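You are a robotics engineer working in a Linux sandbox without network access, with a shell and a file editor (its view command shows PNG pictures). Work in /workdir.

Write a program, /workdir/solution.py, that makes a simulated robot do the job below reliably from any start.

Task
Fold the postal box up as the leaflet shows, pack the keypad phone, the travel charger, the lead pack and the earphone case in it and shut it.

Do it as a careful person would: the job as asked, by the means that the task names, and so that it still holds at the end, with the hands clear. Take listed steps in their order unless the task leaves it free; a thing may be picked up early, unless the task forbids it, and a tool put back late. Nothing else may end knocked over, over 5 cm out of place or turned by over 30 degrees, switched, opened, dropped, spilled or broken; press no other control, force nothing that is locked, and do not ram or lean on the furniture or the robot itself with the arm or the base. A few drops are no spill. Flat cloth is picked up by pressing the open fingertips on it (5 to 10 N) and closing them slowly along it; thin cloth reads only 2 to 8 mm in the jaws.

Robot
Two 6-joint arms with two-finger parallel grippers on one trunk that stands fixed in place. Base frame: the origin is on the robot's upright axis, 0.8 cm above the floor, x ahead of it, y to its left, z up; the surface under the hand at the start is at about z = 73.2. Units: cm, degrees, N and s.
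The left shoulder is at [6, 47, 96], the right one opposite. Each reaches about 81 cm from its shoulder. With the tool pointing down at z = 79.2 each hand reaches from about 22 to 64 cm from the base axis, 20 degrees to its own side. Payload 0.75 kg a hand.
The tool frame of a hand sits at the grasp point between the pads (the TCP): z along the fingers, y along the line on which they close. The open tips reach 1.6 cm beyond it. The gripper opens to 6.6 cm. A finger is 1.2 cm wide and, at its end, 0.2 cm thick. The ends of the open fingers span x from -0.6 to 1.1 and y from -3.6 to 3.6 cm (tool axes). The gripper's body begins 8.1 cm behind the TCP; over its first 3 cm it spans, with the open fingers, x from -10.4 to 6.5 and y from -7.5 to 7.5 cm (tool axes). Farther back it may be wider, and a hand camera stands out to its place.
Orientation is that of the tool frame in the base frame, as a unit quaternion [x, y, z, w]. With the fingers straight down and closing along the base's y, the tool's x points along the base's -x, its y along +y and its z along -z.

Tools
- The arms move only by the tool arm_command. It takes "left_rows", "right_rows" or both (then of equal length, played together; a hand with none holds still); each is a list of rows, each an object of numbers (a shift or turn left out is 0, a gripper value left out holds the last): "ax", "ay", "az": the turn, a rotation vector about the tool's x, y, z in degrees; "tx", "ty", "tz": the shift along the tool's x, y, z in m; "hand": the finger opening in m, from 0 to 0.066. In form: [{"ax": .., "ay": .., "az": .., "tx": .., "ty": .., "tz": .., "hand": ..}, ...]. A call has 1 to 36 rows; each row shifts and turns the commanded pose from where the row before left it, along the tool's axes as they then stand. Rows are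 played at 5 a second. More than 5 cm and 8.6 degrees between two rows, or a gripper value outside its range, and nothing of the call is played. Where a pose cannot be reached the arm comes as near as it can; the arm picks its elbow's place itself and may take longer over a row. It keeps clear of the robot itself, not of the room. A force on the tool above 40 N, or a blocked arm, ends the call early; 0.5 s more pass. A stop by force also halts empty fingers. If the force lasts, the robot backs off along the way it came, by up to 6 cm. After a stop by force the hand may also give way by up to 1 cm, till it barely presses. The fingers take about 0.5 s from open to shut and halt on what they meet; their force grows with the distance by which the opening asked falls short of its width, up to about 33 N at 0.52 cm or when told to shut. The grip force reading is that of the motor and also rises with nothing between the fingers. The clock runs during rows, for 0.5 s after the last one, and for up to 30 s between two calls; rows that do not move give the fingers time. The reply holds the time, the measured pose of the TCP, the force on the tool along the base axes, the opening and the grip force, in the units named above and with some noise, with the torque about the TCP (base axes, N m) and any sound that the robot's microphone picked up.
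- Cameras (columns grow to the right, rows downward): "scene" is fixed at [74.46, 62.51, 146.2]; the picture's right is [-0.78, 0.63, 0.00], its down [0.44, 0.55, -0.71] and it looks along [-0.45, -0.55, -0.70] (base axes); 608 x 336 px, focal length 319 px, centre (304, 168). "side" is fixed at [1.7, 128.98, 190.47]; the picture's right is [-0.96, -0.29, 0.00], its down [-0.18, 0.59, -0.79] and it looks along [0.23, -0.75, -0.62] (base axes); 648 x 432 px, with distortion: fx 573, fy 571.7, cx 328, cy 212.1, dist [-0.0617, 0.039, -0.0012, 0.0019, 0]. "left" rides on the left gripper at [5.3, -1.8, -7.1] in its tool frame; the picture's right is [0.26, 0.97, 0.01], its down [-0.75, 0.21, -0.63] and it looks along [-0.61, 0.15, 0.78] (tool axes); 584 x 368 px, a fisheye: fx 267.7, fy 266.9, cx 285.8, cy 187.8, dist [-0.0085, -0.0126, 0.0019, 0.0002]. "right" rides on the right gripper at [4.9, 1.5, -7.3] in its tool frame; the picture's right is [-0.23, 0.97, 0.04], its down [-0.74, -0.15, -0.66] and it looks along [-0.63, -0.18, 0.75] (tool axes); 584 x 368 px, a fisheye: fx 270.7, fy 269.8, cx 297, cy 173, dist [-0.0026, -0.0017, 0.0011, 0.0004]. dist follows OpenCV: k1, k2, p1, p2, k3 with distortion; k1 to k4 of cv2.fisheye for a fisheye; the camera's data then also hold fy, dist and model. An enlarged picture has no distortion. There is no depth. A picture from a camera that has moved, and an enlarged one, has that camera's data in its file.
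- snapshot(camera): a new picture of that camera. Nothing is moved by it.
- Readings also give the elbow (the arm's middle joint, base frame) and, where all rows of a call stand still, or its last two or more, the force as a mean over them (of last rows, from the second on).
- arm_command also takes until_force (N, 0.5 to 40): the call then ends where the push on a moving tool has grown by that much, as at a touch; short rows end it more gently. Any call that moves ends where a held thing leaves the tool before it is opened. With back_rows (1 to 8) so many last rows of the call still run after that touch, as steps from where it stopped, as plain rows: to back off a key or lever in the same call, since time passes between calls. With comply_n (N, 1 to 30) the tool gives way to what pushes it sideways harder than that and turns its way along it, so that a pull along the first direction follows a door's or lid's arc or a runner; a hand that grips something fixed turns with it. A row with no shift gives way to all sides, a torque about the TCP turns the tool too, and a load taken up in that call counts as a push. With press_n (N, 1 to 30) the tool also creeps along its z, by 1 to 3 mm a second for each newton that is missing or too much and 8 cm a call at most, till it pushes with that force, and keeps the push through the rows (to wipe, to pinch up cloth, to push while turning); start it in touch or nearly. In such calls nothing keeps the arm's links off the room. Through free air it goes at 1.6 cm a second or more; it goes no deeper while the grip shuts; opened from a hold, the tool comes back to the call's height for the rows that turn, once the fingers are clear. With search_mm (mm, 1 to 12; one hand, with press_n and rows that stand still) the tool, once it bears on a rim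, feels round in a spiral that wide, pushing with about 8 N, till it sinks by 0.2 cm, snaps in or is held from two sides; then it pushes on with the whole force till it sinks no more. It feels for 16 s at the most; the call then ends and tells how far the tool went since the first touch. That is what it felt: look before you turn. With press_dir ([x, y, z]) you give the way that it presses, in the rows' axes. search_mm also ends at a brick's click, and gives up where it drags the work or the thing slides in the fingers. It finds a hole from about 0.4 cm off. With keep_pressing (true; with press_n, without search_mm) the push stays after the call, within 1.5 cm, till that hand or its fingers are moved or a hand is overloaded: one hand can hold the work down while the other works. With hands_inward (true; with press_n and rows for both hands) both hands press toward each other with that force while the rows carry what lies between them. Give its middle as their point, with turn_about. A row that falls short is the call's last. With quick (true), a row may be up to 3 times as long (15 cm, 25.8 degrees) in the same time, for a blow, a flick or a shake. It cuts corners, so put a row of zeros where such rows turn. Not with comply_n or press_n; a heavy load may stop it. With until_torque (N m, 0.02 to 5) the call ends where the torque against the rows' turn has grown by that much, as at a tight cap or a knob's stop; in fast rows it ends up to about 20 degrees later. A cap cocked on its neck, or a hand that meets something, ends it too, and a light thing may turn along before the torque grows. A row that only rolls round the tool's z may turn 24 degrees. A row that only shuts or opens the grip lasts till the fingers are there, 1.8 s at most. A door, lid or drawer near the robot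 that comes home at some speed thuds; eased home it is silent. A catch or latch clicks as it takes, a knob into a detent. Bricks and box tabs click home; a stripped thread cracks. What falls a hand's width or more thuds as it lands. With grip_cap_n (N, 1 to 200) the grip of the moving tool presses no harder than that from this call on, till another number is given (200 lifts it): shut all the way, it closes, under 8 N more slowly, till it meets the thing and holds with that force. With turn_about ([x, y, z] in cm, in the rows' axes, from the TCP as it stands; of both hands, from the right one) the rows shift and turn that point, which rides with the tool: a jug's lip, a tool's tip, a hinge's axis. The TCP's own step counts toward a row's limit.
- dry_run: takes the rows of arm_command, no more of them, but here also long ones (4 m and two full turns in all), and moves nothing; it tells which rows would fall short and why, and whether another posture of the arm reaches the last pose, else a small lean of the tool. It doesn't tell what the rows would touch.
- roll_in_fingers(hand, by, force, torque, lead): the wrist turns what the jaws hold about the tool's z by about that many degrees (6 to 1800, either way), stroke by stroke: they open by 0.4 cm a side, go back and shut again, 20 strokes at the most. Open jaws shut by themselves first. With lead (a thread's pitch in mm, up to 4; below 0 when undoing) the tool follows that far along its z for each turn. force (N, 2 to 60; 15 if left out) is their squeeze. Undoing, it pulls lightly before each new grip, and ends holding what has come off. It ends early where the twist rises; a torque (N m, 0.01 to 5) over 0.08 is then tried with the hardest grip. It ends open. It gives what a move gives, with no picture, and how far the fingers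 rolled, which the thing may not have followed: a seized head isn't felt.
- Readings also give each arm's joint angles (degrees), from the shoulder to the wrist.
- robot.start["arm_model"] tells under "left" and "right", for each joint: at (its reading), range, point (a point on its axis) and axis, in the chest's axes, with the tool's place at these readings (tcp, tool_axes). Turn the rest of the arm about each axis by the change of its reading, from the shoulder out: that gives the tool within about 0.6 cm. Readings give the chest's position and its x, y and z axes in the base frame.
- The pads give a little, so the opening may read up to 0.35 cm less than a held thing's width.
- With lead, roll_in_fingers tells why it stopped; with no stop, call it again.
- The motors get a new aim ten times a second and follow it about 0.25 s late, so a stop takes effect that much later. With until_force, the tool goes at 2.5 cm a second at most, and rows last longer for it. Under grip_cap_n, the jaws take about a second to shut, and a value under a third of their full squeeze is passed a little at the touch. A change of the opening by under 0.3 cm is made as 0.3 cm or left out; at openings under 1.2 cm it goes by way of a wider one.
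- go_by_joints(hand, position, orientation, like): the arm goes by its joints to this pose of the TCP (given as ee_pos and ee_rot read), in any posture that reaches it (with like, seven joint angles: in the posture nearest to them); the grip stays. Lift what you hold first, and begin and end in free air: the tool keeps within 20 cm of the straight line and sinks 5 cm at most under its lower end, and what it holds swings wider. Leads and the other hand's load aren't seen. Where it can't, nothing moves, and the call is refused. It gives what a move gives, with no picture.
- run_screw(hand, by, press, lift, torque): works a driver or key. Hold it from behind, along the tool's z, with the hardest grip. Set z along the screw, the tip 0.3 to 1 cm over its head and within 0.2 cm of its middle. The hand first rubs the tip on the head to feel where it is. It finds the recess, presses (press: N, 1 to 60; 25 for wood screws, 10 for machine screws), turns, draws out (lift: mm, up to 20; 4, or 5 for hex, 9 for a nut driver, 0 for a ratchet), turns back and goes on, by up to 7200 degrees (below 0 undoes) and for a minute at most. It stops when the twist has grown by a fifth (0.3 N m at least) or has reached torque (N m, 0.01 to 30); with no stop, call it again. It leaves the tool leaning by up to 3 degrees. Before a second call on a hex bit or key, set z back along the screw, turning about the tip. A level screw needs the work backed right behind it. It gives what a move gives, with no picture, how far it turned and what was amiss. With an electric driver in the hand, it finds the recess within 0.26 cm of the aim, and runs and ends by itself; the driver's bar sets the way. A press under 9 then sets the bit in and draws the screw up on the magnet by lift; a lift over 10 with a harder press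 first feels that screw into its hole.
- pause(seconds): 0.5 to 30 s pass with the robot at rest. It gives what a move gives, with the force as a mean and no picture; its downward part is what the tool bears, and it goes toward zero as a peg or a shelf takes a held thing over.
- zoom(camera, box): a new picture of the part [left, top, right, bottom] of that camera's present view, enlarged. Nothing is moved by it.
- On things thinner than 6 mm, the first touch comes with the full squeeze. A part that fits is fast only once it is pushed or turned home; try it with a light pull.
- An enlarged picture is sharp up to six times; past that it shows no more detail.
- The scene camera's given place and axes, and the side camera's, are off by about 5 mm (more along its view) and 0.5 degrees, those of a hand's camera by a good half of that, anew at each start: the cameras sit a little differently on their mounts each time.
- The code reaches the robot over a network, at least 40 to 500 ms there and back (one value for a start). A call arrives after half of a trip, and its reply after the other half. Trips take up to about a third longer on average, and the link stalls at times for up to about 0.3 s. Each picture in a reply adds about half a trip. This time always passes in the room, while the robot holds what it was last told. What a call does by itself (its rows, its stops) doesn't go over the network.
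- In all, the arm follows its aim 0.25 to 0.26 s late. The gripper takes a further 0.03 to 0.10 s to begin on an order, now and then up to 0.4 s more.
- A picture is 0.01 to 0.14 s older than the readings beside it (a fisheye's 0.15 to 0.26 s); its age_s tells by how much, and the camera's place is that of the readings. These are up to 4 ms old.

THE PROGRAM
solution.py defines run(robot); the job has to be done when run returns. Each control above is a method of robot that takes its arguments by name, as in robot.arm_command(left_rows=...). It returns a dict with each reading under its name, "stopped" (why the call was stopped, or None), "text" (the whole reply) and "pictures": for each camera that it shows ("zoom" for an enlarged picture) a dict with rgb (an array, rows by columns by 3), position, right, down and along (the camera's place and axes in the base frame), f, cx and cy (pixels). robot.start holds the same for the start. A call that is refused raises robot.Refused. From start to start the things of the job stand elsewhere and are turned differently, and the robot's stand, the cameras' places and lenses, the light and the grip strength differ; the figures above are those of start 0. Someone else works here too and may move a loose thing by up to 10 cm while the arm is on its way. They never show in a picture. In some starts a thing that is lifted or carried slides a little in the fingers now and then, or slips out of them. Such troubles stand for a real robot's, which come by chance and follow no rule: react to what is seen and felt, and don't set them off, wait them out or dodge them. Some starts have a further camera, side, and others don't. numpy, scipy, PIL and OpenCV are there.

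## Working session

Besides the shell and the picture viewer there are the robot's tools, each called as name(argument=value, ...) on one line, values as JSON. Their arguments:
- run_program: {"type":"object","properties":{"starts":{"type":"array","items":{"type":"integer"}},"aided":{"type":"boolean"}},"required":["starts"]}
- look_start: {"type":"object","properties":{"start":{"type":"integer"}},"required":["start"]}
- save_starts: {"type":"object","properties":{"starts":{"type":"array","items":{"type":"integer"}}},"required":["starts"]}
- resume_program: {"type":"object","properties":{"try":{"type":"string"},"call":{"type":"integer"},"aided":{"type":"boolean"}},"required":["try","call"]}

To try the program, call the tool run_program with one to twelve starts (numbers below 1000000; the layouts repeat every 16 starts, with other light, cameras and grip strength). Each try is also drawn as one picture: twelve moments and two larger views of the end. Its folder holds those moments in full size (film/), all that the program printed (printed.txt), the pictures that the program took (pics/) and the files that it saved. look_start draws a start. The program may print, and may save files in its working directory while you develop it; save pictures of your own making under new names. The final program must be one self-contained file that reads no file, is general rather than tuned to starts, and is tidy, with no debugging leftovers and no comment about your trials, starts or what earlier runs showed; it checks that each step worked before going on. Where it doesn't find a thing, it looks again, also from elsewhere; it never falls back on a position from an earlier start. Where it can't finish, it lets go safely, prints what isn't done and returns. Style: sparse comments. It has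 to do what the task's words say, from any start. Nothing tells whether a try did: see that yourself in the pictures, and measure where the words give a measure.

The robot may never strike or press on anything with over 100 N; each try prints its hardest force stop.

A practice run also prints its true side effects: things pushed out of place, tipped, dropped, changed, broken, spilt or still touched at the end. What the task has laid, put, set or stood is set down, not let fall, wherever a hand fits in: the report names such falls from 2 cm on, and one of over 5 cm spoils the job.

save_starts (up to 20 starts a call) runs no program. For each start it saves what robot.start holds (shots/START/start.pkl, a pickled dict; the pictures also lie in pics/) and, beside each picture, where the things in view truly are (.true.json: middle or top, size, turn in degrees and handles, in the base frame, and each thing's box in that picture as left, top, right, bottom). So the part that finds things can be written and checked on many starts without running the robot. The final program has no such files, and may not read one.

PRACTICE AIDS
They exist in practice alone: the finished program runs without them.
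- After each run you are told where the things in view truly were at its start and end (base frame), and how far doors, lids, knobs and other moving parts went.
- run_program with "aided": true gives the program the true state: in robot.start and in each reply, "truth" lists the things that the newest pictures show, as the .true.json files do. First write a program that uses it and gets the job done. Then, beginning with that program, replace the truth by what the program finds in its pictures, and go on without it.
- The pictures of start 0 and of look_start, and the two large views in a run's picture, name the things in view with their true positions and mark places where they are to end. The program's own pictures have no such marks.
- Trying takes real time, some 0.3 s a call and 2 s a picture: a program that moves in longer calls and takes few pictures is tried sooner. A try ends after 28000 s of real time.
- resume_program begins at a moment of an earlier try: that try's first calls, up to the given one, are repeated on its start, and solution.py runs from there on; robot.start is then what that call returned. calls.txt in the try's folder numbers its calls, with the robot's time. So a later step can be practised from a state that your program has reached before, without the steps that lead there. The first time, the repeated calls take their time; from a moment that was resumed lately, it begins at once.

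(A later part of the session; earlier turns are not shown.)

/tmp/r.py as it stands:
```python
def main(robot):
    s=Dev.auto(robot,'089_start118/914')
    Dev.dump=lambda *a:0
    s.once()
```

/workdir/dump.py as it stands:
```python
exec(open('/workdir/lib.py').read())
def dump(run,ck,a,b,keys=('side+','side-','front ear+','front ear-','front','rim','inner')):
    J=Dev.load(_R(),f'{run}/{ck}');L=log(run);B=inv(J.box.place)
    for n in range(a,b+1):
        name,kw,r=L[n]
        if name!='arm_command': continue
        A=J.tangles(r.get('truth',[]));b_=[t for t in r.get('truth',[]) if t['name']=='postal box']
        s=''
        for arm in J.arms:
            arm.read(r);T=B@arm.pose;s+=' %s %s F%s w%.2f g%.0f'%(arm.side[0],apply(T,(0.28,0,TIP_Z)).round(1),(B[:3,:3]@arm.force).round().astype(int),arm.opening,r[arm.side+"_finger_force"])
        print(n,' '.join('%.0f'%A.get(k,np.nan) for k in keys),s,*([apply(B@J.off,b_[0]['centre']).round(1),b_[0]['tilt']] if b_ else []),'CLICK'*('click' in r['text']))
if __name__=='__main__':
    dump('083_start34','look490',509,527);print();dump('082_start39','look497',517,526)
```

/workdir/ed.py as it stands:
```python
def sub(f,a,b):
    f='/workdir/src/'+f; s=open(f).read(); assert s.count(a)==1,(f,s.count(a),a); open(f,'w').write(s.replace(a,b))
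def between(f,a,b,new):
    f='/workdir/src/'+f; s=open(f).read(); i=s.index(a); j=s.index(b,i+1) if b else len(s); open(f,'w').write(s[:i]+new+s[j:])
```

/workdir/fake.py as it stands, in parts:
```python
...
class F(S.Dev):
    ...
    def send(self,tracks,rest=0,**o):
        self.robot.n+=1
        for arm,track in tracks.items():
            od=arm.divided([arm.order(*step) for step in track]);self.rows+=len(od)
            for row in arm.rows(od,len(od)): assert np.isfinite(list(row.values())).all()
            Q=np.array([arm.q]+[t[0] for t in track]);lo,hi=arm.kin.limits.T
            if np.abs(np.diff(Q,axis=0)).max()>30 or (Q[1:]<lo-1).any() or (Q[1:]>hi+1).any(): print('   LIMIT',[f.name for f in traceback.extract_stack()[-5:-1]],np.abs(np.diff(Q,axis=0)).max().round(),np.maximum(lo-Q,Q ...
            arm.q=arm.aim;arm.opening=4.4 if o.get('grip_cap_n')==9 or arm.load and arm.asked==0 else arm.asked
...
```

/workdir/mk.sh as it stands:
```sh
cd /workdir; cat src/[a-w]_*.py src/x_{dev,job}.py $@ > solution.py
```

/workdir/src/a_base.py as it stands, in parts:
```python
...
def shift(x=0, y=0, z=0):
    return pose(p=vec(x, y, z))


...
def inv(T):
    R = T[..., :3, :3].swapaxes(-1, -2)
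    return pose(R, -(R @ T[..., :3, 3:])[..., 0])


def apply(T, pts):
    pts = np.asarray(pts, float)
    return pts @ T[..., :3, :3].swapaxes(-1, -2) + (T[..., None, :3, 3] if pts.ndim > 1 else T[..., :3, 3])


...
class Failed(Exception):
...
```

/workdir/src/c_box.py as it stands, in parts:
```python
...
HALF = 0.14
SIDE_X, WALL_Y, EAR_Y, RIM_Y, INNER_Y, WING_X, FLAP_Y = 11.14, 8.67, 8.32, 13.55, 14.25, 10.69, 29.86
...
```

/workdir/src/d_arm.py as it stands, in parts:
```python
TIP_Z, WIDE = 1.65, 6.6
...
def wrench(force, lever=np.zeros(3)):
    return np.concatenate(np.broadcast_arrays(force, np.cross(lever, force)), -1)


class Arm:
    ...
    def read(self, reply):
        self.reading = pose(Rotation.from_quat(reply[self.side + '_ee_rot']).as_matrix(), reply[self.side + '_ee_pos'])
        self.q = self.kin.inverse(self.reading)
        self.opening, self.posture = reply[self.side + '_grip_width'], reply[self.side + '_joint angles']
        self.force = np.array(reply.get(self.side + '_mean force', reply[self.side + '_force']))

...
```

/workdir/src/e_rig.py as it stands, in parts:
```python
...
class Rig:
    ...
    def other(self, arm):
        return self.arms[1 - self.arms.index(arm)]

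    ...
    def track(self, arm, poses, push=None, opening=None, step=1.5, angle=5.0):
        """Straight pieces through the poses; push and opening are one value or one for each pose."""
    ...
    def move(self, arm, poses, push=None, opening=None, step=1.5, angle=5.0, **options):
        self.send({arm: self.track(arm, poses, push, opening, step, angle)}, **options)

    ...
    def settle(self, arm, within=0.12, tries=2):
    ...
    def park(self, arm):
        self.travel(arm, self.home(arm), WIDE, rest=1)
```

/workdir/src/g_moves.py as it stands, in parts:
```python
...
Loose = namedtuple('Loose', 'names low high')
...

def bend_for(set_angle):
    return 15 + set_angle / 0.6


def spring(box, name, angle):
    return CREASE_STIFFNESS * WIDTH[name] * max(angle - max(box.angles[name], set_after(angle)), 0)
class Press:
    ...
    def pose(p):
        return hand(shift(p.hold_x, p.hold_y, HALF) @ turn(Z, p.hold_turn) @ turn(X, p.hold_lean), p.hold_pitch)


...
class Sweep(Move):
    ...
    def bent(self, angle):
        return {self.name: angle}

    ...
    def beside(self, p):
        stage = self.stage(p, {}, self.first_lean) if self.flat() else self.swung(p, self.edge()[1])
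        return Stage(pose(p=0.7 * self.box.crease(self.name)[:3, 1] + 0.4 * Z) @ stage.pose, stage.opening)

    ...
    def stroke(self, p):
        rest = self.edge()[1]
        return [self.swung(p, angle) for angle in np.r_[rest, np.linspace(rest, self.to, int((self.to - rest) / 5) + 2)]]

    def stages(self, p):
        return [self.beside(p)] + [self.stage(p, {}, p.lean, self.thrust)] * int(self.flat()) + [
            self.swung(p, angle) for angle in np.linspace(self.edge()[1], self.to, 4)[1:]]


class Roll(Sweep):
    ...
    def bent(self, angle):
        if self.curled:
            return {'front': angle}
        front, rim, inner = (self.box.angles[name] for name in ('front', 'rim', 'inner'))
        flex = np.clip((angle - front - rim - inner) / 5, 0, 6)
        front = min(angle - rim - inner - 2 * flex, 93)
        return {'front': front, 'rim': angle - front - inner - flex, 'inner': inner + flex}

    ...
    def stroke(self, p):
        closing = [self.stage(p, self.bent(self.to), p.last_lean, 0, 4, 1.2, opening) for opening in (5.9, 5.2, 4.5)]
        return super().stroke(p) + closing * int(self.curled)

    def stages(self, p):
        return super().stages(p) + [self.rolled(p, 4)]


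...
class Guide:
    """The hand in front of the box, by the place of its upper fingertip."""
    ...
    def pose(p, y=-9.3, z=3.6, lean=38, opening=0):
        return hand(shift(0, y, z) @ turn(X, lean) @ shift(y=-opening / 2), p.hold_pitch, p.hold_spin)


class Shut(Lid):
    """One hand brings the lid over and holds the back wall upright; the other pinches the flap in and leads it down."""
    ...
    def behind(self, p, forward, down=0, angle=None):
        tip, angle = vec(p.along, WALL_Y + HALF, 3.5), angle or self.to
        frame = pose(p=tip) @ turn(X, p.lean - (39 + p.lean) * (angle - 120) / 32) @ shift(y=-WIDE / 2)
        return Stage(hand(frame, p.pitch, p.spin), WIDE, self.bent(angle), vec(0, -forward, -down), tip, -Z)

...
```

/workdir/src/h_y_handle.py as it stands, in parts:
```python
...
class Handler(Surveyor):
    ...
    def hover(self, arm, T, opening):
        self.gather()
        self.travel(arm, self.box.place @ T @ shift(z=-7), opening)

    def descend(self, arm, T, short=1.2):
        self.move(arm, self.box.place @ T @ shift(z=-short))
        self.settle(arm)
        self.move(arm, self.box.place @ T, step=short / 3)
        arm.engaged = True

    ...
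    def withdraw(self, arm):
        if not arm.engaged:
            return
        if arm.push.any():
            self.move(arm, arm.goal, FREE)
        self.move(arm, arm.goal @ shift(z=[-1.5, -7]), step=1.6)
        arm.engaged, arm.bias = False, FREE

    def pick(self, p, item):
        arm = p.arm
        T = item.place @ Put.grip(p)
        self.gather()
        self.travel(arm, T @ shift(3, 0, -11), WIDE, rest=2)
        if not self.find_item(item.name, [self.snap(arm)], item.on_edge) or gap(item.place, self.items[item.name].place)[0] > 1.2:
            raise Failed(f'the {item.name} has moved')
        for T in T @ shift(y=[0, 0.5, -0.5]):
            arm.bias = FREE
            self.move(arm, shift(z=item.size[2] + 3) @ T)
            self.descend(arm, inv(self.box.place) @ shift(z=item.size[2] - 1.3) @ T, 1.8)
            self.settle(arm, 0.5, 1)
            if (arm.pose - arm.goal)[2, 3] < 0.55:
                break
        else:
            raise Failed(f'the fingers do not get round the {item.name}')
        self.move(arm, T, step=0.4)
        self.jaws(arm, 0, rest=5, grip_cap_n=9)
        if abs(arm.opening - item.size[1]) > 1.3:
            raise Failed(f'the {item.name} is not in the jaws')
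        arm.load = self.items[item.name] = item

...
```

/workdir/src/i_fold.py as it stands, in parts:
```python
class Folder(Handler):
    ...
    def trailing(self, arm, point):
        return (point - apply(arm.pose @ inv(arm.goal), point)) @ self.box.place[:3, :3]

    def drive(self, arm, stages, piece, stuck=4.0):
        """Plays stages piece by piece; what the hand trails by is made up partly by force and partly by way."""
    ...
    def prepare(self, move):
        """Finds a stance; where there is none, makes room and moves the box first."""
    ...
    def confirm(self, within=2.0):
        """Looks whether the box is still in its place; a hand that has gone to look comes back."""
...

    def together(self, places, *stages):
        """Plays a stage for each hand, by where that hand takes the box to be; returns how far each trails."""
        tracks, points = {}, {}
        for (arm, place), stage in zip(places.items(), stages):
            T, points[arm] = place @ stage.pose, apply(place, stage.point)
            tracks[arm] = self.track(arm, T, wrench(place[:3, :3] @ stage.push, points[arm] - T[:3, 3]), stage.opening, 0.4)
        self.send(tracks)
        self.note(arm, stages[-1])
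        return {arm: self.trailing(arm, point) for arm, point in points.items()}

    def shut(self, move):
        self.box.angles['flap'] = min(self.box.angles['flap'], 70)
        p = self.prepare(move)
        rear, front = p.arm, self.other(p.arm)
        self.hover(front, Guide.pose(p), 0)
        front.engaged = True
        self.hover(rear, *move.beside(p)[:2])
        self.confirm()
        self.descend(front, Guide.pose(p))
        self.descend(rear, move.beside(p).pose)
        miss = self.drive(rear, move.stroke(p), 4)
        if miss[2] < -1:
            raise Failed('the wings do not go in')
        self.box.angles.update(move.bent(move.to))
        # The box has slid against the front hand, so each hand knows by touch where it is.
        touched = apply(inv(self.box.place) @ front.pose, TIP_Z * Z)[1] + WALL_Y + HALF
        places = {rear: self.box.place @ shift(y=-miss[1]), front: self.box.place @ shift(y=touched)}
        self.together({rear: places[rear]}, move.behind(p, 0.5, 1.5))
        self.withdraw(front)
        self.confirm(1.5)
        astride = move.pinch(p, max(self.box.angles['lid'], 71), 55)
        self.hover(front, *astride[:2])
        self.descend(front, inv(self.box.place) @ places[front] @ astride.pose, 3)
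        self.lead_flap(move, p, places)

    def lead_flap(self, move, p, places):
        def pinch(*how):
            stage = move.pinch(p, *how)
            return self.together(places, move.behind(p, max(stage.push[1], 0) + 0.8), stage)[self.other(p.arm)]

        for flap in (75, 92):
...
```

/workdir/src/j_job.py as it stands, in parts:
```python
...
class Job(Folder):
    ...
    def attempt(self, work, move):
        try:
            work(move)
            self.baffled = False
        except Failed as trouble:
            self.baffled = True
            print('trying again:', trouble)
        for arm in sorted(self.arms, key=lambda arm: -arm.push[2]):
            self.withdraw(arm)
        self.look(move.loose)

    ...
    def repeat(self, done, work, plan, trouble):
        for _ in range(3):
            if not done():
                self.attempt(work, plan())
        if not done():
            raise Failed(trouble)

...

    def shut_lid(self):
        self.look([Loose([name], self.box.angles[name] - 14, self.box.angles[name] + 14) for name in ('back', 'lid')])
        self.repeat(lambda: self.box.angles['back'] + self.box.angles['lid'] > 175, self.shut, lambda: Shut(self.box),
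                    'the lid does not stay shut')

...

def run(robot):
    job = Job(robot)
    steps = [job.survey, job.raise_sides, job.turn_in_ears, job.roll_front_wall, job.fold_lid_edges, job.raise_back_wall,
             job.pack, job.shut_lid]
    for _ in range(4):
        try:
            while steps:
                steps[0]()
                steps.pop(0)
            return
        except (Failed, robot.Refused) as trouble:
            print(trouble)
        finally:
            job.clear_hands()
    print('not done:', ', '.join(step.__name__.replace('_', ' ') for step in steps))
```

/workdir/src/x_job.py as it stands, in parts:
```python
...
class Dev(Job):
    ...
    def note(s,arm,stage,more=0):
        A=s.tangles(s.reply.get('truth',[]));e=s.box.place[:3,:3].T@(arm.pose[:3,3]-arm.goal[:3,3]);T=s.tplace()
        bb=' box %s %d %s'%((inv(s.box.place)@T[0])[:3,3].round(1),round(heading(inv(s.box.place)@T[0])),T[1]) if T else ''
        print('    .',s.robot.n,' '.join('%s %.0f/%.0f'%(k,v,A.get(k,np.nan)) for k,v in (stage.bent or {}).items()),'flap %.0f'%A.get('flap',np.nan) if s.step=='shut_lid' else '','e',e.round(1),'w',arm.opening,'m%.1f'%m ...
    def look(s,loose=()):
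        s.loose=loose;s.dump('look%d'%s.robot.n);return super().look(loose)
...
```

View /workdir/runs/091_start118/film.png

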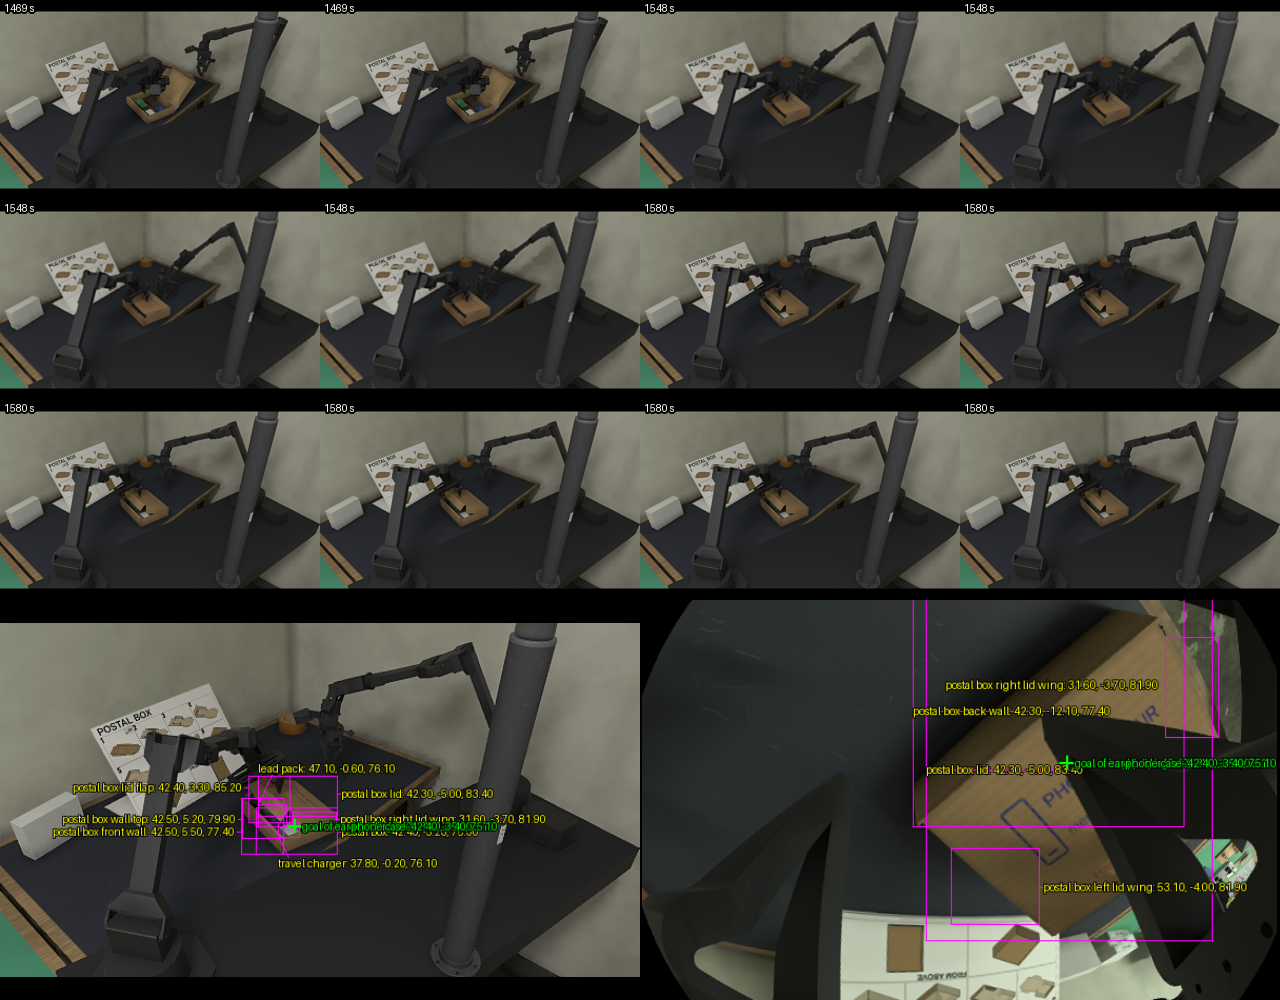

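```bash
cd /workdir && cat cq.py /tmp/d.py; python3 cq.py 091_start118 ../089_start118/914 936 948 left 2>&1 | cut -c1-200
```

```text
exec(open('/workdir/lib.py').read())
def cmds(run,ck,a,b,side):
    J=Dev.load(_R(),f'{run}/{ck}');L=log(run);arm=J.arms[SIDES.index(side)];C=arm.command
    for n in range(J.n+1,b+1):
        name,kw,r=L[n]
        if name!='arm_command' or side+'_rows' not in kw: continue
        for x in kw[side+'_rows']:
            v=np.array([x.get(k,0) for k in ('tx','ty','tz','ax','ay','az')]);C=C@twist(np.r_[v[:3]*100,np.radians(v[3:])])
        arm.read(r)
        if r['stopped']: C=arm.reading
        if n>=a: print(n,'cmd',arm.kin.inverse(C).round(2),'cmd-q',(arm.kin.inverse(C)-arm.q).round(2),'tip',(apply(arm.pose,(0.28,0,TIP_Z))-(0,0,J.table)).round(2),'F',arm.force)
    return J,L
if __name__=='__main__': cmds(sys.argv[1],sys.argv[2],int(sys.argv[3]),int(sys.argv[4]),sys.argv[5])
__name__='x'
exec(open('/workdir/dump.py').read())
dump(sys.argv[1],sys.argv[2],int(sys.argv[3]),int(sys.argv[4]),*[sys.argv[5].split(',')]*1 if len(sys.argv)>5 else [])
936 cmd [42.67 38.73 88.84 52.43 29.37 -2.82] cmd-q [-0.46 -2.55 -0.02  1.18  1.01 -1.86] tip [42.54  1.85  3.76] F [ 1.6 -2.1  1.4]
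937 cmd [38.77 26.46 97.64 49.71 33.7  -1.82] cmd-q [-0.52 -3.73  0.38  1.5   0.7  -1.07] tip [41.92  6.3   9.11] F [ 8.2 -6.3 -6.5]
941 cmd [53.06 44.22 44.46 -1.01 79.06 49.63] cmd-q [ 0.09 -2.93 -0.13  0.34 -0.07 -0.33] tip [41.72  0.3  15.18] F [-12.2  14.7  -3.2]
942 cmd [53.13 46.5  48.36 -0.91 73.32 48.75] cmd-q [ 0.22 -2.75  0.24  0.63 -0.04 -1.22] tip [42.06  0.03 11.29] F [ 1.  -0.9  3.8]
943 cmd [52.99 45.06 47.36 -1.02 73.83 48.57] cmd-q [ 0.04 -4.2   0.97  0.6  -0.85 -0.83] tip [42.21 -0.16 12.2 ] F [-6.   8.6 -3.3]
944 cmd [52.8  44.83 48.59 -1.03 73.2  49.41] cmd-q [-0.15 -4.36  1.16  0.45 -0.33  0.01] tip [42.16 -0.19 11.74] F [  9.  -13.2   0. ]
945 cmd [53.   48.7  49.16 -1.02 69.92 49.38] cmd-q [ 0.14 -3.22  0.89  0.59 -0.7  -0.4 ] tip [42.38 -0.27  8.57] F [-6.1  8.2  3.2]
946 cmd [50.69 42.1  62.43  7.36 55.66 43.36] cmd-q [-0.09 -4.79  1.36  1.41 -0.74 -1.4 ] tip [42.35 -0.58  7.61] F [  9.6 -13.   -1.9]
947 cmd [49.63 39.14 70.57 17.32 45.39 35.68] cmd-q [ 0.85 -4.16  0.76  2.23 -1.12 -1.9 ] tip [42.35 -0.68  7.69] F [ 8.3 -7.2  0.3]
948 cmd [48.89 37.67 75.52 27.29 39.   27.3 ] cmd-q [ 2.26 -3.97  0.35  2.64 -0.89 -1.58] tip [43.   -0.53  7.75] F [7.8 0.6 1.1]
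```

```bash
cd /workdir && python3 - <<'E'
s=open('cq.py').read()
s=s.replace("        if name!='arm_command' or","        if name=='go_by_joints' and kw['hand']==side: arm.read(r);C=arm.reading;print(n,'realign')\n        if name!='arm_command' or")
open('cq.py','w').write(s)
E
python3 cq.py 091_start118 ../089_start118/914 915 948 left 2>&1 | cut -c1-200; cut -c1-150 runs/091_start118/calls.txt | sed -n '915,950p'; grep -n "TEXT\|trying" runs/089_start118/dev.txt | head -20
```

```text
915 realign
916 cmd [39.   29.33 97.49 47.23 33.01  0.59] cmd-q [-0.42 -1.21 -0.13 -0.61  0.14  0.64] tip [41.64  6.47  8.54] F [ 7.8 -6.3 -5.5]
921 cmd [42.52 39.58 90.48 49.92 29.38 -0.98] cmd-q [ 0.32  0.26 -0.58 -0.19 -0.44  0.48] tip [42.12  3.15  4.26] F [-7.2  7.1  3.7]
922 cmd [42.57 38.21 90.29 49.38 29.15  0.22] cmd-q [ 0.18 -1.15 -0.41  0.31 -0.24 -0.4 ] tip [42.31  3.04  4.32] F [-0.6  1.6 -5. ]
923 cmd [42.32 37.98 90.48 50.12 29.24 -1.25] cmd-q [-0.08 -1.37 -0.23  0.3  -0.14 -0.88] tip [42.31  2.92  4.42] F [ 1.8 -2.9 -3.4]
924 cmd [43.09 41.11 88.67 50.43 28.65 -0.88] cmd-q [-0.01  0.04 -0.23  0.1  -0.27 -0.16] tip [42.38  1.98  3.82] F [-6.3  7.   2.8]
929 cmd [43.09 41.11 88.67 50.43 28.65 -0.88] cmd-q [-0.05  0.07 -0.31  0.06 -0.08 -0.21] tip [42.4   1.98  3.82] F [-7.6  6.9  3.4]
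930 cmd [43.09 41.11 88.67 50.43 28.65 -0.88] cmd-q [-0.05  0.07 -0.31  0.06 -0.08 -0.21] tip [42.4   1.98  3.82] F [-7.4  7.4  3.7]
931 cmd [43.09 41.11 88.67 50.43 28.65 -0.88] cmd-q [-0.05  0.07 -0.31  0.06 -0.08 -0.21] tip [42.4   1.98  3.82] F [-7.2  8.3  3. ]
932 cmd [43.09 41.11 88.67 50.43 28.65 -0.88] cmd-q [-0.    0.01 -0.2   0.1  -0.28 -0.15] tip [42.39  1.98  3.81] F [-7.9  7.3  3.4]
933 cmd [44.33 40.95 88.52 51.64 28.65 -0.87] cmd-q [ 1.26 -0.34 -0.39  0.05 -0.1   0.57] tip [42.41  1.86  3.75] F [-0.1  5.3  2.9]
934 cmd [44.33 40.95 88.52 51.64 28.65 -0.87] cmd-q [ 1.28 -0.34 -0.34  0.36 -0.11  0.18] tip [42.45  1.89  3.75] F [-0.1  5.6  3.3]
936 cmd [42.59 41.11 88.85 50.15 28.64 -0.96] cmd-q [-0.54 -0.17 -0.02 -1.09  0.29 -0.  ] tip [42.54  1.85  3.76] F [ 1.6 -2.1  1.4]
937 cmd [38.92 28.74 97.63 47.28 32.85  0.21] cmd-q [-0.37 -1.44  0.37 -0.92 -0.15  0.97] tip [41.92  6.3   9.11] F [ 8.2 -6.3 -6.5]
941 cmd [53.11 47.27 43.64 -1.83 79.66 50.22] cmd-q [ 0.14  0.12 -0.95 -0.49  0.54  0.27] tip [41.72  0.3  15.18] F [-12.2  14.7  -3.2]
942 cmd [53.12 49.45 47.7  -1.74 73.86 49.38] cmd-q [ 0.2   0.21 -0.42 -0.19  0.5  -0.59] tip [42.06  0.03 11.29] F [ 1.  -0.9  3.8]
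943 cmd [53.01 48.05 46.64 -1.87 74.39 49.2 ] cmd-q [ 0.06 -1.22  0.26 -0.25 -0.29 -0.2 ] tip [42.21 -0.16 12.2 ] F [-6.   8.6 -3.3]
944 cmd [52.82 47.79 47.92 -1.89 73.74 50.05] cmd-q [-0.14 -1.4   0.48 -0.41  0.21  0.65] tip [42.16 -0.19 11.74] F [  9.  -13.2   0. ]
945 cmd [52.95 51.61 48.57 -1.87 70.43 50.02] cmd-q [ 0.09 -0.31  0.29 -0.25 -0.2   0.24] tip [42.38 -0.27  8.57] F [-6.1  8.2  3.2]
946 cmd [50.68 44.87 62.05  6.16 55.96 44.32] cmd-q [-0.1  -2.02  0.98  0.22 -0.43 -0.44] tip [42.35 -0.58  7.61] F [  9.6 -13.   -1.9]
947 cmd [49.63 41.84 70.28 15.81 45.49 36.95] cmd-q [ 0.85 -1.47  0.47  0.71 -1.01 -0.63] tip [42.35 -0.68  7.69] F [ 8.3 -7.2  0.3]
948 cmd [48.89 40.32 75.28 25.51 38.91 28.81] cmd-q [ 2.26 -1.32  0.11  0.87 -0.97 -0.07] tip [43.   -0.53  7.75] F [7.8 0.6 1.1]
915 1474.0 s go_by_joints
916 1481.0 s arm_command
917 1485.4 s arm_command
918 1485.5 s zoom
919 1485.6 s snapshot
920 1485.7 s snapshot
921 1487.4 s arm_command
922 1488.1 s arm_command
923 1488.9 s arm_command
924 1490.3 s arm_command
925 1491.7 s arm_command
926 1492.5 s arm_command
927 1493.2 s arm_command
928 1494.7 s arm_command
929 1497.1 s arm_command
930 1500.2 s arm_command
931 1503.0 s arm_command
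932 1505.2 s arm_command
933 1507.0 s arm_command
934 1508.5 s arm_command
935 1509.7 s arm_command
936 1510.5 s arm_command
937 1512.0 s arm_command
938 1512.1 s zoom
939 1512.2 s snapshot
940 1512.4 s snapshot
941 1515.8 s arm_command
942 1517.0 s arm_command
943 1517.8 s arm_command
944 1518.5 s arm_command
945 1519.8 s arm_command
946 1520.8 s arm_command
947 1522.0 s arm_command
948 1523.0 s arm_command
949 1523.8 s arm_command
950 1524.6 s arm_command
323:trying again: stopped in row 4 (right hand): the force on the tool passed its limit at 40 N (the readings are from after the stop); the commanded pose is now the measured one
350:trying again: the box does not look as it should
```

```bash
cd /workdir && for r in runs/08[5-9]_*; do echo $r; sed -n '/Shut back/,$p' $r/dev.txt | grep "lid 71\|lid 80" | head -4 | cut -c7-110; done 2>/dev/null | head -120
```

```text
runs/085_start34
runs/086_start34
runs/087_start101
1057 back 90/90 lid 71/72 flap 75/73 flap 73 e [-0.1 -0.1 -0.3] w 5.1 m0.0  box [-0.1 -0.6  0. ] 0 0 
1058 back 90/90 lid 71/72 flap 92/95 flap 95 e [-0.2 -0.  -0.1] w 4.56 m0.0  box [-0.2 -0.7  0. ] 0 0 
1059 back 90/90 lid 71/69 flap 106/122 flap 122 e [-0.   0.3 -0. ] w 4.02 m0.0  box [-0.1 -1.2  0. ] 0 0
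1064 back 90/90 lid 80/76 flap 103/120 flap 120 e [0.1 0.2 0.4] w 4.05 m0.0  box [ 0.1 -1.4  0. ] 0 0 
runs/087_start104
1090 back 90/60 lid 71/42 flap 75/110 flap 110 e [ 0.2 -0.3 -0.1] w 5.09 m0.0  box [ 0.1 -8.8  0. ] 3 0 
1091 back 90/62 lid 71/43 flap 92/104 flap 104 e [ 0.3 -0.1 -0.3] w 4.48 m0.0  box [ 0.1 -8.8  0. ] 3 0 
1092 back 90/67 lid 71/39 flap 106/102 flap 102 e [ 0.7  0.2 -0.3] w 4.0 m0.0  box [ 0.1 -8.8  0. ] 3 0 
1097 back 90/64 lid 80/48 flap 103/105 flap 105 e [0.3 0.6 0.6] w 4.0 m0.0  box [ 0.1 -8.8  0. ] 3 0 
runs/087_start105
1383 back 90/56 lid 71/36 flap 75/123 flap 123 e [ 0.8  0.1 -0.7] w 5.1 m0.0  box [ 0.3 -9.7 -0. ] 0 0 
1384 back 90/56 lid 71/39 flap 92/113 flap 113 e [ 0.8  0.1 -0.8] w 4.5 m0.0  box [ 0.3 -9.7 -0. ] 0 0 
1385 back 90/59 lid 71/38 flap 106/109 flap 109 e [ 1.   0.4 -0.7] w 4.0 m0.0  box [ 0.3 -9.8 -0. ] 0 0 
1390 back 90/54 lid 80/36 flap 103/nan flap nan e [0.1 0.2 0.3] w 4.0 m0.0  box [ 0.3 -9.8 -0. ] 0 0 
runs/087_start106
1013 back 90/90 lid 71/74 flap 75/74 flap 74 e [-0.2 -0.1 -0.4] w 5.1 m0.0  box [-0.1 -0.8  0. ] 1 0 
1014 back 90/90 lid 71/73 flap 92/100 flap 100 e [-0.2  0.1 -0.4] w 4.55 m0.0  box [-0.1 -0.8  0. ] 1 0 
1015 back 90/90 lid 71/74 flap 106/121 flap 121 e [-0.2  0.2 -0.3] w 4.0 m0.0  box [-0.1 -0.9  0. ] 1 0 
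1020 back 90/89 lid 80/79 flap 103/114 flap 114 e [0.1 0.2 0.4] w 4.0 m0.0  box [ 0.2 -1.   0. ] 0 0 
runs/087_start107
runs/087_start109
1064 back 90/60 lid 71/20 flap 75/nan flap nan e [ 0.  -0.2 -0.5] w 5.05 m0.0  box [-0.8 -8.4  0. ] -2 0
1065 back 90/64 lid 71/22 flap 92/nan flap nan e [ 0.4  0.  -0.4] w 4.54 m0.0  box [-0.7 -8.5  0. ] -3 0
1066 back 90/67 lid 71/23 flap 106/nan flap nan e [ 0.6  0.4 -0.2] w 3.94 m0.0  box [-0.6 -8.6  0. ] -3 
1070 back 90/63 lid 80/23 flap 103/nan flap nan e [0.1 0.2 0.4] w 3.94 m0.0  box [-0.6 -8.6  0. ] -3 0 
runs/087_start97
975 back 90/90 lid 71/72 flap 75/66 flap 66 e [-0.2 -0.4 -0.4] w 5.1 m0.0  box [-0.2 -0.3 -0. ] -1 0 
976 back 90/90 lid 71/73 flap 92/87 flap 87 e [-0.2 -0.2 -0.3] w 4.52 m0.0  box [-0.2 -0.3 -0. ] -1 0 
977 back 90/86 lid 71/76 flap 106/114 flap 114 e [-0.1  0.3  0.1] w 3.96 m0.0  box [-0.2 -0.7 -0. ] -1 0
982 back 90/86 lid 80/82 flap 103/106 flap 106 e [0.2 0.2 0.4] w 3.94 m0.0  box [-0.2 -0.6 -0. ] -1 0 
runs/087_start99
1136 back 90/90 lid 71/70 flap 75/72 flap 72 e [-0.  -0.1  0.3] w 5.12 m0.0  box [ 0.  -0.6 -0. ] 0 0 
1137 back 90/90 lid 71/71 flap 92/92 flap 92 e [-0.  -0.1  0.2] w 4.52 m0.0  box [ 0.1 -0.7 -0. ] 0 0 
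1138 back 90/90 lid 71/71 flap 106/117 flap 117 e [0.1 0.1 0.3] w 3.96 m0.0  box [ 0.1 -0.9 -0. ] 0 0 
1142 back 90/90 lid 80/77 flap 103/119 flap 119 e [0.1 0.3 0.4] w 3.96 m0.0  box [ 0.2 -1.1 -0. ] 0 0 
runs/088_start11
runs/089_start105
1525 back 90/90 lid 71/73 flap 75/69 flap 69 e [-0.3 -0.3 -0.6] w 5.12 m0.0  box [ 0.1 -0.4  0. ] -1 0 
1526 back 90/90 lid 71/73 flap 92/91 flap 91 e [-0.3 -0.  -0.4] w 4.55 m0.0  box [ 0.1 -0.4  0. ] 0 0 
1527 back 90/90 lid 71/74 flap 101/110 flap 110 e [-0.2  0.1 -0.3] w 4.2 m0.0  box [ 0.1 -0.6  0.1] 0 0 
1532 back 90/87 lid 80/84 flap 100/106 flap 106 e [0.1 0.3 0.2] w 4.17 m0.0  box [ 0.2 -0.7  0. ] 0 0 
runs/089_start107
965 back 90/90 lid 71/74 flap 75/69 flap 69 e [-0.  -0.1 -0.6] w 5.07 m0.0  box [-0.1 -0.2  0. ] -1 0 
966 back 90/90 lid 71/74 flap 92/92 flap 92 e [ 0.  -0.1 -0.5] w 4.5 m0.0  box [-0.1 -0.3  0.1] -1 0 
967 back 90/90 lid 71/74 flap 101/108 flap 108 e [ 0.   0.2 -0.4] w 4.29 m0.0  box [-0.  -0.4  0. ] -1 0
972 back 90/89 lid 80/82 flap 100/106 flap 106 e [0.1 0.  0.2] w 4.26 m0.0  box [-0.  -0.5  0.1] 0 0 
runs/089_start108
975 back 90/90 lid 71/73 flap 75/70 flap 70 e [ 0.  -0.3 -0.4] w 5.12 m0.0  box [ 0.1 -0.6  0. ] -1 0 
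976 back 90/90 lid 71/74 flap 92/92 flap 92 e [ 0.  -0.1 -0.4] w 4.55 m0.0  box [ 0.1 -0.6  0. ] -1 0 
977 back 90/90 lid 71/73 flap 101/110 flap 110 e [ 0.1  0.1 -0.3] w 4.19 m0.0  box [ 0.1 -0.8  0. ] -1 0
982 back 90/88 lid 80/82 flap 100/110 flap 110 e [0.2 0.3 0.4] w 4.19 m0.0  box [ 0.1 -0.9  0. ] 0 0 
runs/089_start109
983 back 90/90 lid 71/74 flap 75/68 flap 68 e [-0.  -0.2 -0.4] w 5.12 m0.0  box [ 0.  -0.6  0. ] 0 0 
984 back 90/90 lid 71/74 flap 92/96 flap 96 e [-0.1 -0.2 -0.4] w 4.54 m0.0  box [-0.1 -0.8  0. ] 0 0 
985 back 90/90 lid 71/74 flap 101/110 flap 110 e [-0.1 -0.1 -0.3] w 4.19 m0.0  box [-0.1 -0.8  0. ] 0 0 
990 back 90/87 lid 80/84 flap 100/107 flap 107 e [0.  0.2 0.4] w 4.19 m0.0  box [ 0.  -0.8  0. ] 0 0 
runs/089_start110
992 back 90/90 lid 71/75 flap 75/67 flap 67 e [ 0.3 -0.2 -1. ] w 5.13 m0.0  box [-0.  -0.1  0. ] -1 0 
993 back 90/90 lid 71/75 flap 92/82 flap 82 e [ 0.2 -0.4 -0.8] w 4.62 m0.0  box [ 0.  -0.2  0. ] -1 0 
994 back 90/90 lid 71/75 flap 101/103 flap 103 e [ 0.2  0.1 -0.7] w 4.25 m0.0  box [ 0.  -0.2  0. ] -1 0
999 back 90/88 lid 80/82 flap 100/108 flap 108 e [0.1 0.4 0.5] w 4.25 m0.0  box [-0.2 -0.4  0. ] -1 0 
runs/089_start111
1092 back 90/59 lid 71/59 flap 75/151 flap 151 e [ 0.2 -0.  -0.4] w 5.0 m0.0  box [-0.4 -6.5 -0. ] -1 0 
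1093 back 90/61 lid 71/56 flap 92/150 flap 150 e [ 0.6  0.6 -0.5] w 4.48 m0.0  box [-0.  -6.8 -0. ] 0 0 
1094 back 90/63 lid 71/52 flap 101/147 flap 147 e [ 1.   1.1 -0.4] w 4.14 m0.0  box [ 0.2 -7.  -0. ] 0 0
1099 back 90/64 lid 80/44 flap 100/96 flap 96 e [0.3 0.4 0.3] w 4.18 m0.0  box [ 0.2 -7.2 -0. ] 0 0 
runs/089_start112
1035 back 90/90 lid 71/73 flap 75/70 flap 70 e [-0.  -0.3 -0.5] w 5.1 m0.0  box [ 0.1 -0.4 -0. ] 0 0 
1036 back 90/90 lid 71/74 flap 92/90 flap 90 e [-0.1 -0.1 -0.5] w 4.53 m0.0  box [ 0.1 -0.4 -0. ] 0 0 
1037 back 90/90 lid 71/74 flap 101/104 flap 104 e [-0.1 -0.  -0.3] w 4.15 m0.0  box [ 0.1 -0.5 -0. ] 0 0
1042 back 90/87 lid 80/83 flap 100/106 flap 106 e [-0.2  0.2  0.3] w 4.15 m0.0  box [ 0.2 -0.6 -0. ] -1 
runs/089_start114
949 back 90/86 lid 71/77 flap 75/14 flap 14 e [-0.6 -0.8 -0.1] w 5.33 m0.0  box [-0.5 -0.   0. ] -1 0 
950 back 90/86 lid 71/77 flap 92/21 flap 21 e [-0.9 -1.  -0. ] w 4.75 m0.0  box [-0.7  0.3  0. ] -1 0 
951 back 90/86 lid 71/77 flap 101/22 flap 22 e [-1.  -0.9  0.3] w 4.27 m0.0  box [-1.   0.7  0. ] -1 0 
956 back 90/87 lid 80/87 flap 100/23 flap 23 e [-0.9 -0.6 -0.3] w 4.44 m0.0  box [-0.9  0.8  0.3] 0 2 
runs/089_start116
runs/089_start118
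943 back 90/57 lid 71/64 flap 75/152 flap 152 e [ 0.6  0.3 -0.8] w 5.02 m0.0  box [ 1.  -5.7  0. ] 6 0 
944 back 90/58 lid 71/63 flap 92/152 flap 152 e [ 1.3  0.8 -1.2] w 4.5 m0.0  box [ 1.4 -6.   0. ] 6 0 
945 back 90/60 lid 71/61 flap 101/154 flap 154 e [ 1.7  1.1 -1.1] w 4.16 m0.0  box [ 1.7 -6.2  0. ] 8 0 
950 back 90/66 lid 80/54 flap 100/103 flap 103 e [ 1.2  0.7 -0.1] w 4.19 m0.0  box [ 1.7 -6.2  0. ] 8 0 
```

```bash
cd /workdir && sed -n '/CK 919/,$p' runs/089_start114/dev.txt | cut -c1-170 | head -90; tail -5 runs/089_start114/calls.txt; cat runs/089_start114/printed.txt | tail
```

```text
CK 919 Shut back 152 t=1558
 plan along=0.0 pitch=-0.0 lean=-62.0 spin=180.0 hpitch=0.1 hspin=180.0 fault=0.0 score=0.0 right
  look 925 [39.3 -4.4] -170.0 d0.15 ag0.90  
    . 934 back 45/47 lid 11/10 flap 65 e [-0.1 -0.2  0.1] w 6.6 m0.0  box [-0.1 -0.1  0. ] 0 0 
    . 935 back 64/62 lid 11/13 flap 65 e [ 0.2  0.1 -0.1] w 6.6 m-0.3  box [-0.1 -0.1  0. ] 0 0 
    . 936 back 83/80 lid 11/16 flap 65 e [ 0.2 -0.1  0. ] w 6.6 m-0.1  box [-0.1 -0.1  0. ] 0 0 
    . 937 back 90/90 lid 23/21 flap nan e [ 0.2  0.1 -0.1] w 6.6 m-0.2  box [-0.1 -0.2  0. ] 0 0 
    . 938 back 90/91 lid 43/45 flap 65 e [ 0.5 -0.4 -0.2] w 6.6 m-0.2  box [-0.1 -0.4  0. ] -1 0 
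    . 939 back 90/91 lid 62/61 flap 65 e [ 0.4 -0.3 -0.2] w 6.6 m-0.6  box [-0.1 -0.4  0. ] -1 0 
    . 940  flap 65 e [-0.1 -0.2  0.1] w 0.0 m0.0  box [-0.1 -0.4  0. ] -1 0 
    . 941  flap 65 e [-0.1 -0.1  0.1] w 0.0 m0.0  box [-0.  -0.3  0. ] -1 0 
    . 949 back 90/86 lid 71/77 flap 75/14 flap 14 e [-0.6 -0.8 -0.1] w 5.33 m0.0  box [-0.5 -0.   0. ] -1 0 
    . 950 back 90/86 lid 71/77 flap 92/21 flap 21 e [-0.9 -1.  -0. ] w 4.75 m0.0  box [-0.7  0.3  0. ] -1 0 
    . 951 back 90/86 lid 71/77 flap 101/22 flap 22 e [-1.  -0.9  0.3] w 4.27 m0.0  box [-1.   0.7  0. ] -1 0 
    . 956 back 90/87 lid 80/87 flap 100/23 flap 23 e [-0.9 -0.6 -0.3] w 4.44 m0.0  box [-0.9  0.8  0.3] 0 2 
    . 958 back 90/87 lid 83/90 flap 70/-15 flap -15 e [-0.3 -0.8 -0.9] w 4.37 m0.0  box [-0.6  0.8  0. ] 1 0 
    . 959 back 90/87 lid 84/90 flap 40/-19 flap -19 e [ 0.3 -0.4 -0.8] w 5.59 m0.0  box [-0.2  0.   0. ] 1 0 
    . 960 back 90/87 lid 88/92 flap 35/-9 flap -9 e [ 0.6  0.2 -0.3] w 6.6 m0.0  box [ 0.1 -0.3  0. ] 1 0 
    . 961 back 90/87 lid 91/91 flap 35/-2 flap -2 e [0.5 0.2 0.4] w 6.6 m0.0  box [ 0.1 -0.3  0. ] 1 0 
    . 962 back 90/87 lid 89/90 flap 35/-3 flap -3 e [0.5 0.2 0.2] w 6.6 m0.0  box [ 0.1 -0.3  0. ] 1 0 
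  look 968 [38.2 -2.4] -170.0 d0.10 ag0.46 UNSURE back=91/84! lid=59/68! flap=88/12!
  look 971 [38.1 -2.4] -170.0 d0.09 ag0.58  back=85/nan lid=67/68 flap=88/12!
CK 971 Shut back 156.98650078137365 t=1646
 plan along=0.0 pitch=0.0 lean=-62.0 spin=180.0 hpitch=-0.1 hspin=180.0 fault=0.0 score=0.0 right
trying again: stopped in row 15 (left hand): the force on the tool passed its limit at 42 N (the readings are from after the stop); the commanded pose is now the measured
  look 977 [37.9 -0.9] -170.0 d12.96 ag0.16 UNSURE back=100/36! lid=45/90! flap=70/7! wing+=90/104! wing-=89/104! back ear+=88/150!
  look 980 [23.9  8.4] -174.0 d9.96 ag0.30 UNSURE back=81/37! lid=44/89! flap=70/7! wing+=90/104! wing-=89/104! back ear+=88/150!
  look 982 [22.7  8.3] -165.0 d11.16 ag0.20 UNSURE back=60/37! lid=96/89! flap=70/7! wing+=90/104! wing-=89/104! back ear+=88/149!
the box does not look as it should
  look 990 [35.6 19.8] -145.0 d14.79 ag0.09 UNSURE back=59/nan lid=82/81 flap=70/11! wing+=90/102! wing-=89/102! back ear+=88/138!
  look 992 [35.9 19.7] -143.0 d14.95 ag0.04 UNSURE back=76/nan lid=107/81! flap=70/11! wing+=90/102! wing-=89/102! back ear+=88/138!
  look 994 [34.1 32.4] 173.0 d2.36 ag0.17 UNSURE back=69/nan lid=110/81! flap=70/11! wing+=90/102! wing-=89/102! back ear+=88/138!
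the box does not look as it should
  look 1001 [32.4 34. ] 154.0 d0.36 ag0.66  back=48/nan lid=130/81! flap=70/11! wing+=90/102! wing-=89/102! back ear+=88/138!
DONE shut_lid 1001 t=1735
999 1735.2 s zoom
1000 1735.5 s snapshot
1001 1735.8 s snapshot
1002 1738.8 s arm_command
1003 1740.0 s arm_command
```

```bash
cd /workdir && cat ed.py && python3 - <<'E'
exec(open('/workdir/ed.py').read())
between('i_fold.py',"    def together(self",None,'''    def together(self, places, *stages):
        """Plays a stage for each hand, by where that hand takes the box to be; returns how far each trails."""
        tracks, points = {}, {}
        for (arm, place), stage in zip(places.items(), stages):
            T, points[arm] = place @ stage.pose, apply(place, stage.point)
            tracks[arm] = self.track(arm, T, wrench(place[:3, :3] @ stage.push, points[arm] - T[:3, 3]), stage.opening, 0.4, 2.5)
        self.send(tracks)
        self.note(arm, stages[-1])
        return {arm: self.trailing(arm, point) for arm, point in points.items()}

    def bring_lid(self, move, p):
        """The box slides against the front hand meanwhile; returns where each hand has felt it."""
        rear, front = p.arm, self.other(p.arm)
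        self.hover(front, Guide.pose(p), 0)
        front.engaged = True
        self.hover(rear, *move.beside(p)[:2])
        self.confirm()
        self.descend(front, Guide.pose(p))
        self.descend(rear, move.beside(p).pose)
        miss = self.drive(rear, move.stroke(p), 4)
        if miss[2] < -1:
            raise Failed('the wings do not go in')
        self.box.angles.update(move.bent(move.to))
        touched = apply(inv(self.box.place) @ front.pose, TIP_Z * Z)[1] + WALL_Y + HALF
        places = {rear: self.box.place @ shift(y=-miss[1]), front: self.box.place @ shift(y=touched)}
        self.together({rear: places[rear]}, move.behind(p, 0.5, 1.5))
        self.withdraw(front)
        self.confirm(1.5)
        return places

    def lead_flap(self, move, p, places):
        front, lid = self.other(p.arm), max(self.box.angles['lid'], 68)

        def pinch(*how):
            stage = move.pinch(p, *how)
            return self.together(places, move.behind(p, max(stage.push[1], 0) + 0.8), stage)[front]

        astride = move.pinch(p, lid, 55)
        self.hover(front, *astride[:2])
        self.descend(front, inv(self.box.place) @ places[front] @ astride.pose, 3)
        for most in (103, 111, 119):
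            for flap in (72, 90, most):
                if pinch(lid, flap, 3, 0.8)[1] > 0.9:
                    raise Failed('the flap is caught')
                self.settle(front, 0.25, 1)
            for arm in places:
                self.settle(arm, tries=1)
            if pinch(80, most)[2] > -0.9:
                break
        else:
            raise Failed('the flap does not go in')
        for how in ((83, 70, 1.8, 2), (84, 40, 2.5, 2), (88, 35, 3.5, 3), (91, 35, 3.5, 5), (89, 35, 3.5, 0)):
            pinch(*how)
        self.box.angles.update(back=88, lid=92, flap=88)

    def shut(self, move):
        self.box.angles['flap'] = min(self.box.angles['flap'], 70)
        p = self.prepare(move)
        front = self.other(p.arm)
        try:
            self.lead_flap(move, p, self.bring_lid(move, p))
        finally:
            # A lid that does not hold gets the room and the time to show it.
            if front.engaged:
                self.withdraw(front)
                self.move(front, self.box.place @ Guide.pose(p, -13, 13, 25, front.asked))
            self.clear_hands()
            self.robot.pause(seconds=10)
''')
sub('j_job.py','''        for arm in sorted(self.arms, key=lambda arm: -arm.push[2]):
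            self.withdraw(arm)
        self.look(move.loose)''','''        self.release()
        self.look(move.loose)''')
between('j_job.py',"    def shut_lid(self)","def run(robot)",'''    def is_shut(self):
        back, lid = self.box.angles['back'], self.box.angles['lid']
        return back > 80 and back + lid > 175

    def shut_lid(self):
        self.look([Loose([name], self.box.angles[name] - 14, self.box.angles[name] + 14) for name in ('back', 'lid')])
        self.repeat(self.is_shut, self.shut, lambda: Shut(self.box), 'the lid does not stay shut')


''')
sub('h_y_handle.py','''    def pick(self, p, item):''','''    def release(self):
        """The hand that presses harder leaves last."""
        for arm in sorted(self.arms, key=lambda arm: -arm.push[2]):
            with suppress(Failed):
                self.withdraw(arm)

    def clear_hands(self):
        self.release()
        for arm in self.arms:
            with suppress(Failed):
                self.park(arm)

    def pick(self, p, item):''')
sub('g_moves.py','''def bend_for(set_angle):
    return 15 + set_angle / 0.6


''','')
E
grep -n "def run" -A16 src/j_job.py; bash mk.sh /tmp/r.py
```

```text
def sub(f,a,b):
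    f='/workdir/src/'+f; s=open(f).read(); assert s.count(a)==1,(f,s.count(a),a); open(f,'w').write(s.replace(a,b))
def between(f,a,b,new):
    f='/workdir/src/'+f; s=open(f).read(); i=s.index(a); j=s.index(b,i+1) if b else len(s); open(f,'w').write(s[:i]+new+s[j:])
95:def run(robot):
96-    job = Job(robot)
97-    steps = [job.survey, job.raise_sides, job.turn_in_ears, job.roll_front_wall, job.fold_lid_edges, job.raise_back_wall,
98-             job.pack, job.shut_lid]
99-    for _ in range(4):
100-        try:
101-            while steps:
102-                steps[0]()
103-                steps.pop(0)
104-            return
105-        except (Failed, robot.Refused) as trouble:
106-            print(trouble)
107-        finally:
108-            job.clear_hands()
109-    print('not done:', ', '.join(step.__name__.replace('_', ' ') for step in steps))
```

resume_program(try="089_start118", call=914, aided=true)

```text
start 118: the program ran to its end; ended at 1574 s after 56 calls; force stops 0; side effects: none; picture: runs/092_start118/film.png
truly, at the start (base frame, cm): postal box middle [42.6, 4.8, 75.0], turned -170.0 degrees; keypad phone middle [28.9, 32.0, 75.7], turned 128.0 degrees; postal box inside top [42.6, 4.6, 75.1], turned -170.0 degrees; travel charger middle [50.0, 32.9, 75.8], turned 174.0 degrees; lead pack middle [46.4, -41.3, 75.8], turned -123.0 degrees; earphone case middle [38.7, -36.0, 75.8], turned -59.0 degrees; postal box right lid wing middle [33.9, -19.1, 75.0], turned to 0.0 degrees (shut 90.0, open 0.0); postal box lid middle [46.2, -16.6, 75.0], turned to 0.0 degrees (shut 90.0, open 0.0); postal box right back ear middle [31.0, -8.4, 75.0], turned to 0.0 degrees (shut 90.0, open 0.0); postal box lid flap middle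 [48.0, -26.6, 75.0], turned to 0.0 degrees (shut 90.0, open 0.0); postal box back wall middle [44.4, -6.2, 75.0], turned to -0.0 degrees (shut 90.0, open 0.0); postal box right front ear middle [27.2, 13.6, 75.0], turned to -0.0 degrees (shut 90.0, open 0.0); postal box right side middle [29.1, 2.5, 75.0], turned to 0.0 degrees (shut 90.0, open 0.0); postal box left lid wing middle [58.7, -14.8, 75.0], turned to 0.0 degrees (shut 90.0, open 0.0); postal box front wall middle [40.7, 15.7, 75.0], turned to -0.0 degrees (shut 90.0, open 0.0); postal box wall top middle [40.2, 18.5, 75.0], turned to -0.0 degrees (shut 90.0, open 0.0)
truly, at the end (base frame, cm): postal box middle [42.4, -6.0, 75.0], turned 180.0 degrees; keypad phone middle [45.3, -9.8, 76.0], turned -89.0 degrees; travel charger middle [37.9, -2.9, 76.1], turned -90.0 degrees; lead pack middle [47.1, -3.3, 76.1], turned -90.0 degrees; earphone case middle [36.4, -9.6, 76.1], turned -1.0 degrees; postal box right back ear middle [34.0, -14.3, 77.4], turned to 90.3 degrees (shut 90.0, open 0.0); postal box back wall middle [42.4, -14.7, 77.4], turned to 89.1 degrees (shut 90.0, open 0.0); postal box left back ear middle [50.8, -14.4, 77.4], turned to 89.6 degrees (shut 90.0, open 0.0); postal box right lid wing middle [31.7, -6.3, 77.6], turned to 87.9 degrees (shut 90.0, open 0.0); postal box right side middle [31.3, -6.0, 77.4], turned to 89.5 degrees (shut 90.0, open 0.0); postal box lid middle [42.4, -6.6, 79.5], turned to 93.2 degrees (shut 90.0, open 0.0); postal box right front ear middle [34.2, 2.3, 77.5], turned to 89.6 degrees (shut 90.0, open 0.0); postal box wall top middle [42.4, 2.3, 79.9], turned to 79.2 degrees (shut 90.0, open 0.0); postal box front wall middle [42.4, 2.7, 77.4], turned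 to 89.5 degrees (shut 90.0, open 0.0); postal box inner wall middle [42.4, 2.0, 77.6], turned to 99.9 degrees (shut 90.0, open 0.0); postal box lid flap middle [42.4, 1.6, 77.2], turned to 86.9 degrees (shut 90.0, open 0.0)
truly, parts that move: postal box right lid wing turns from 90 (shut) to 0 (open) degrees: 0 at the start, 0 to 87.9 on the way, 87.9 at the end; postal box lid turns from 90 (shut) to 0 (open) degrees: 0 at the start, 0 to 93.2 on the way, 93.2 at the end; postal box right back ear turns from 90 (shut) to 0 (open) degrees: 0 at the start, 0 to 93.7 on the way, 90.3 at the end; postal box lid flap turns from 90 (shut) to 0 (open) degrees: 0 at the start, 0 to 121 on the way, 86.9 at the end; postal box back wall turns from 90 (shut) to 0 (open) degrees: -0 at the start, -0 to 90.6 on the way, 89.1 at the end; postal box right front ear turns from 90 (shut) to 0 (open) degrees: -0 at the start, -0 to 89.6 on the way, 89.6 at the end; postal box right side turns from 90 (shut) to 0 (open) degrees: 0 at the start, 0 to 89.5 on the way, 89.5 at the end; postal box left lid wing turns from 90 (shut) to 0 (open) degrees: 0 at the start, 0 to 89.7 on the way, 89.7 at the end
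```

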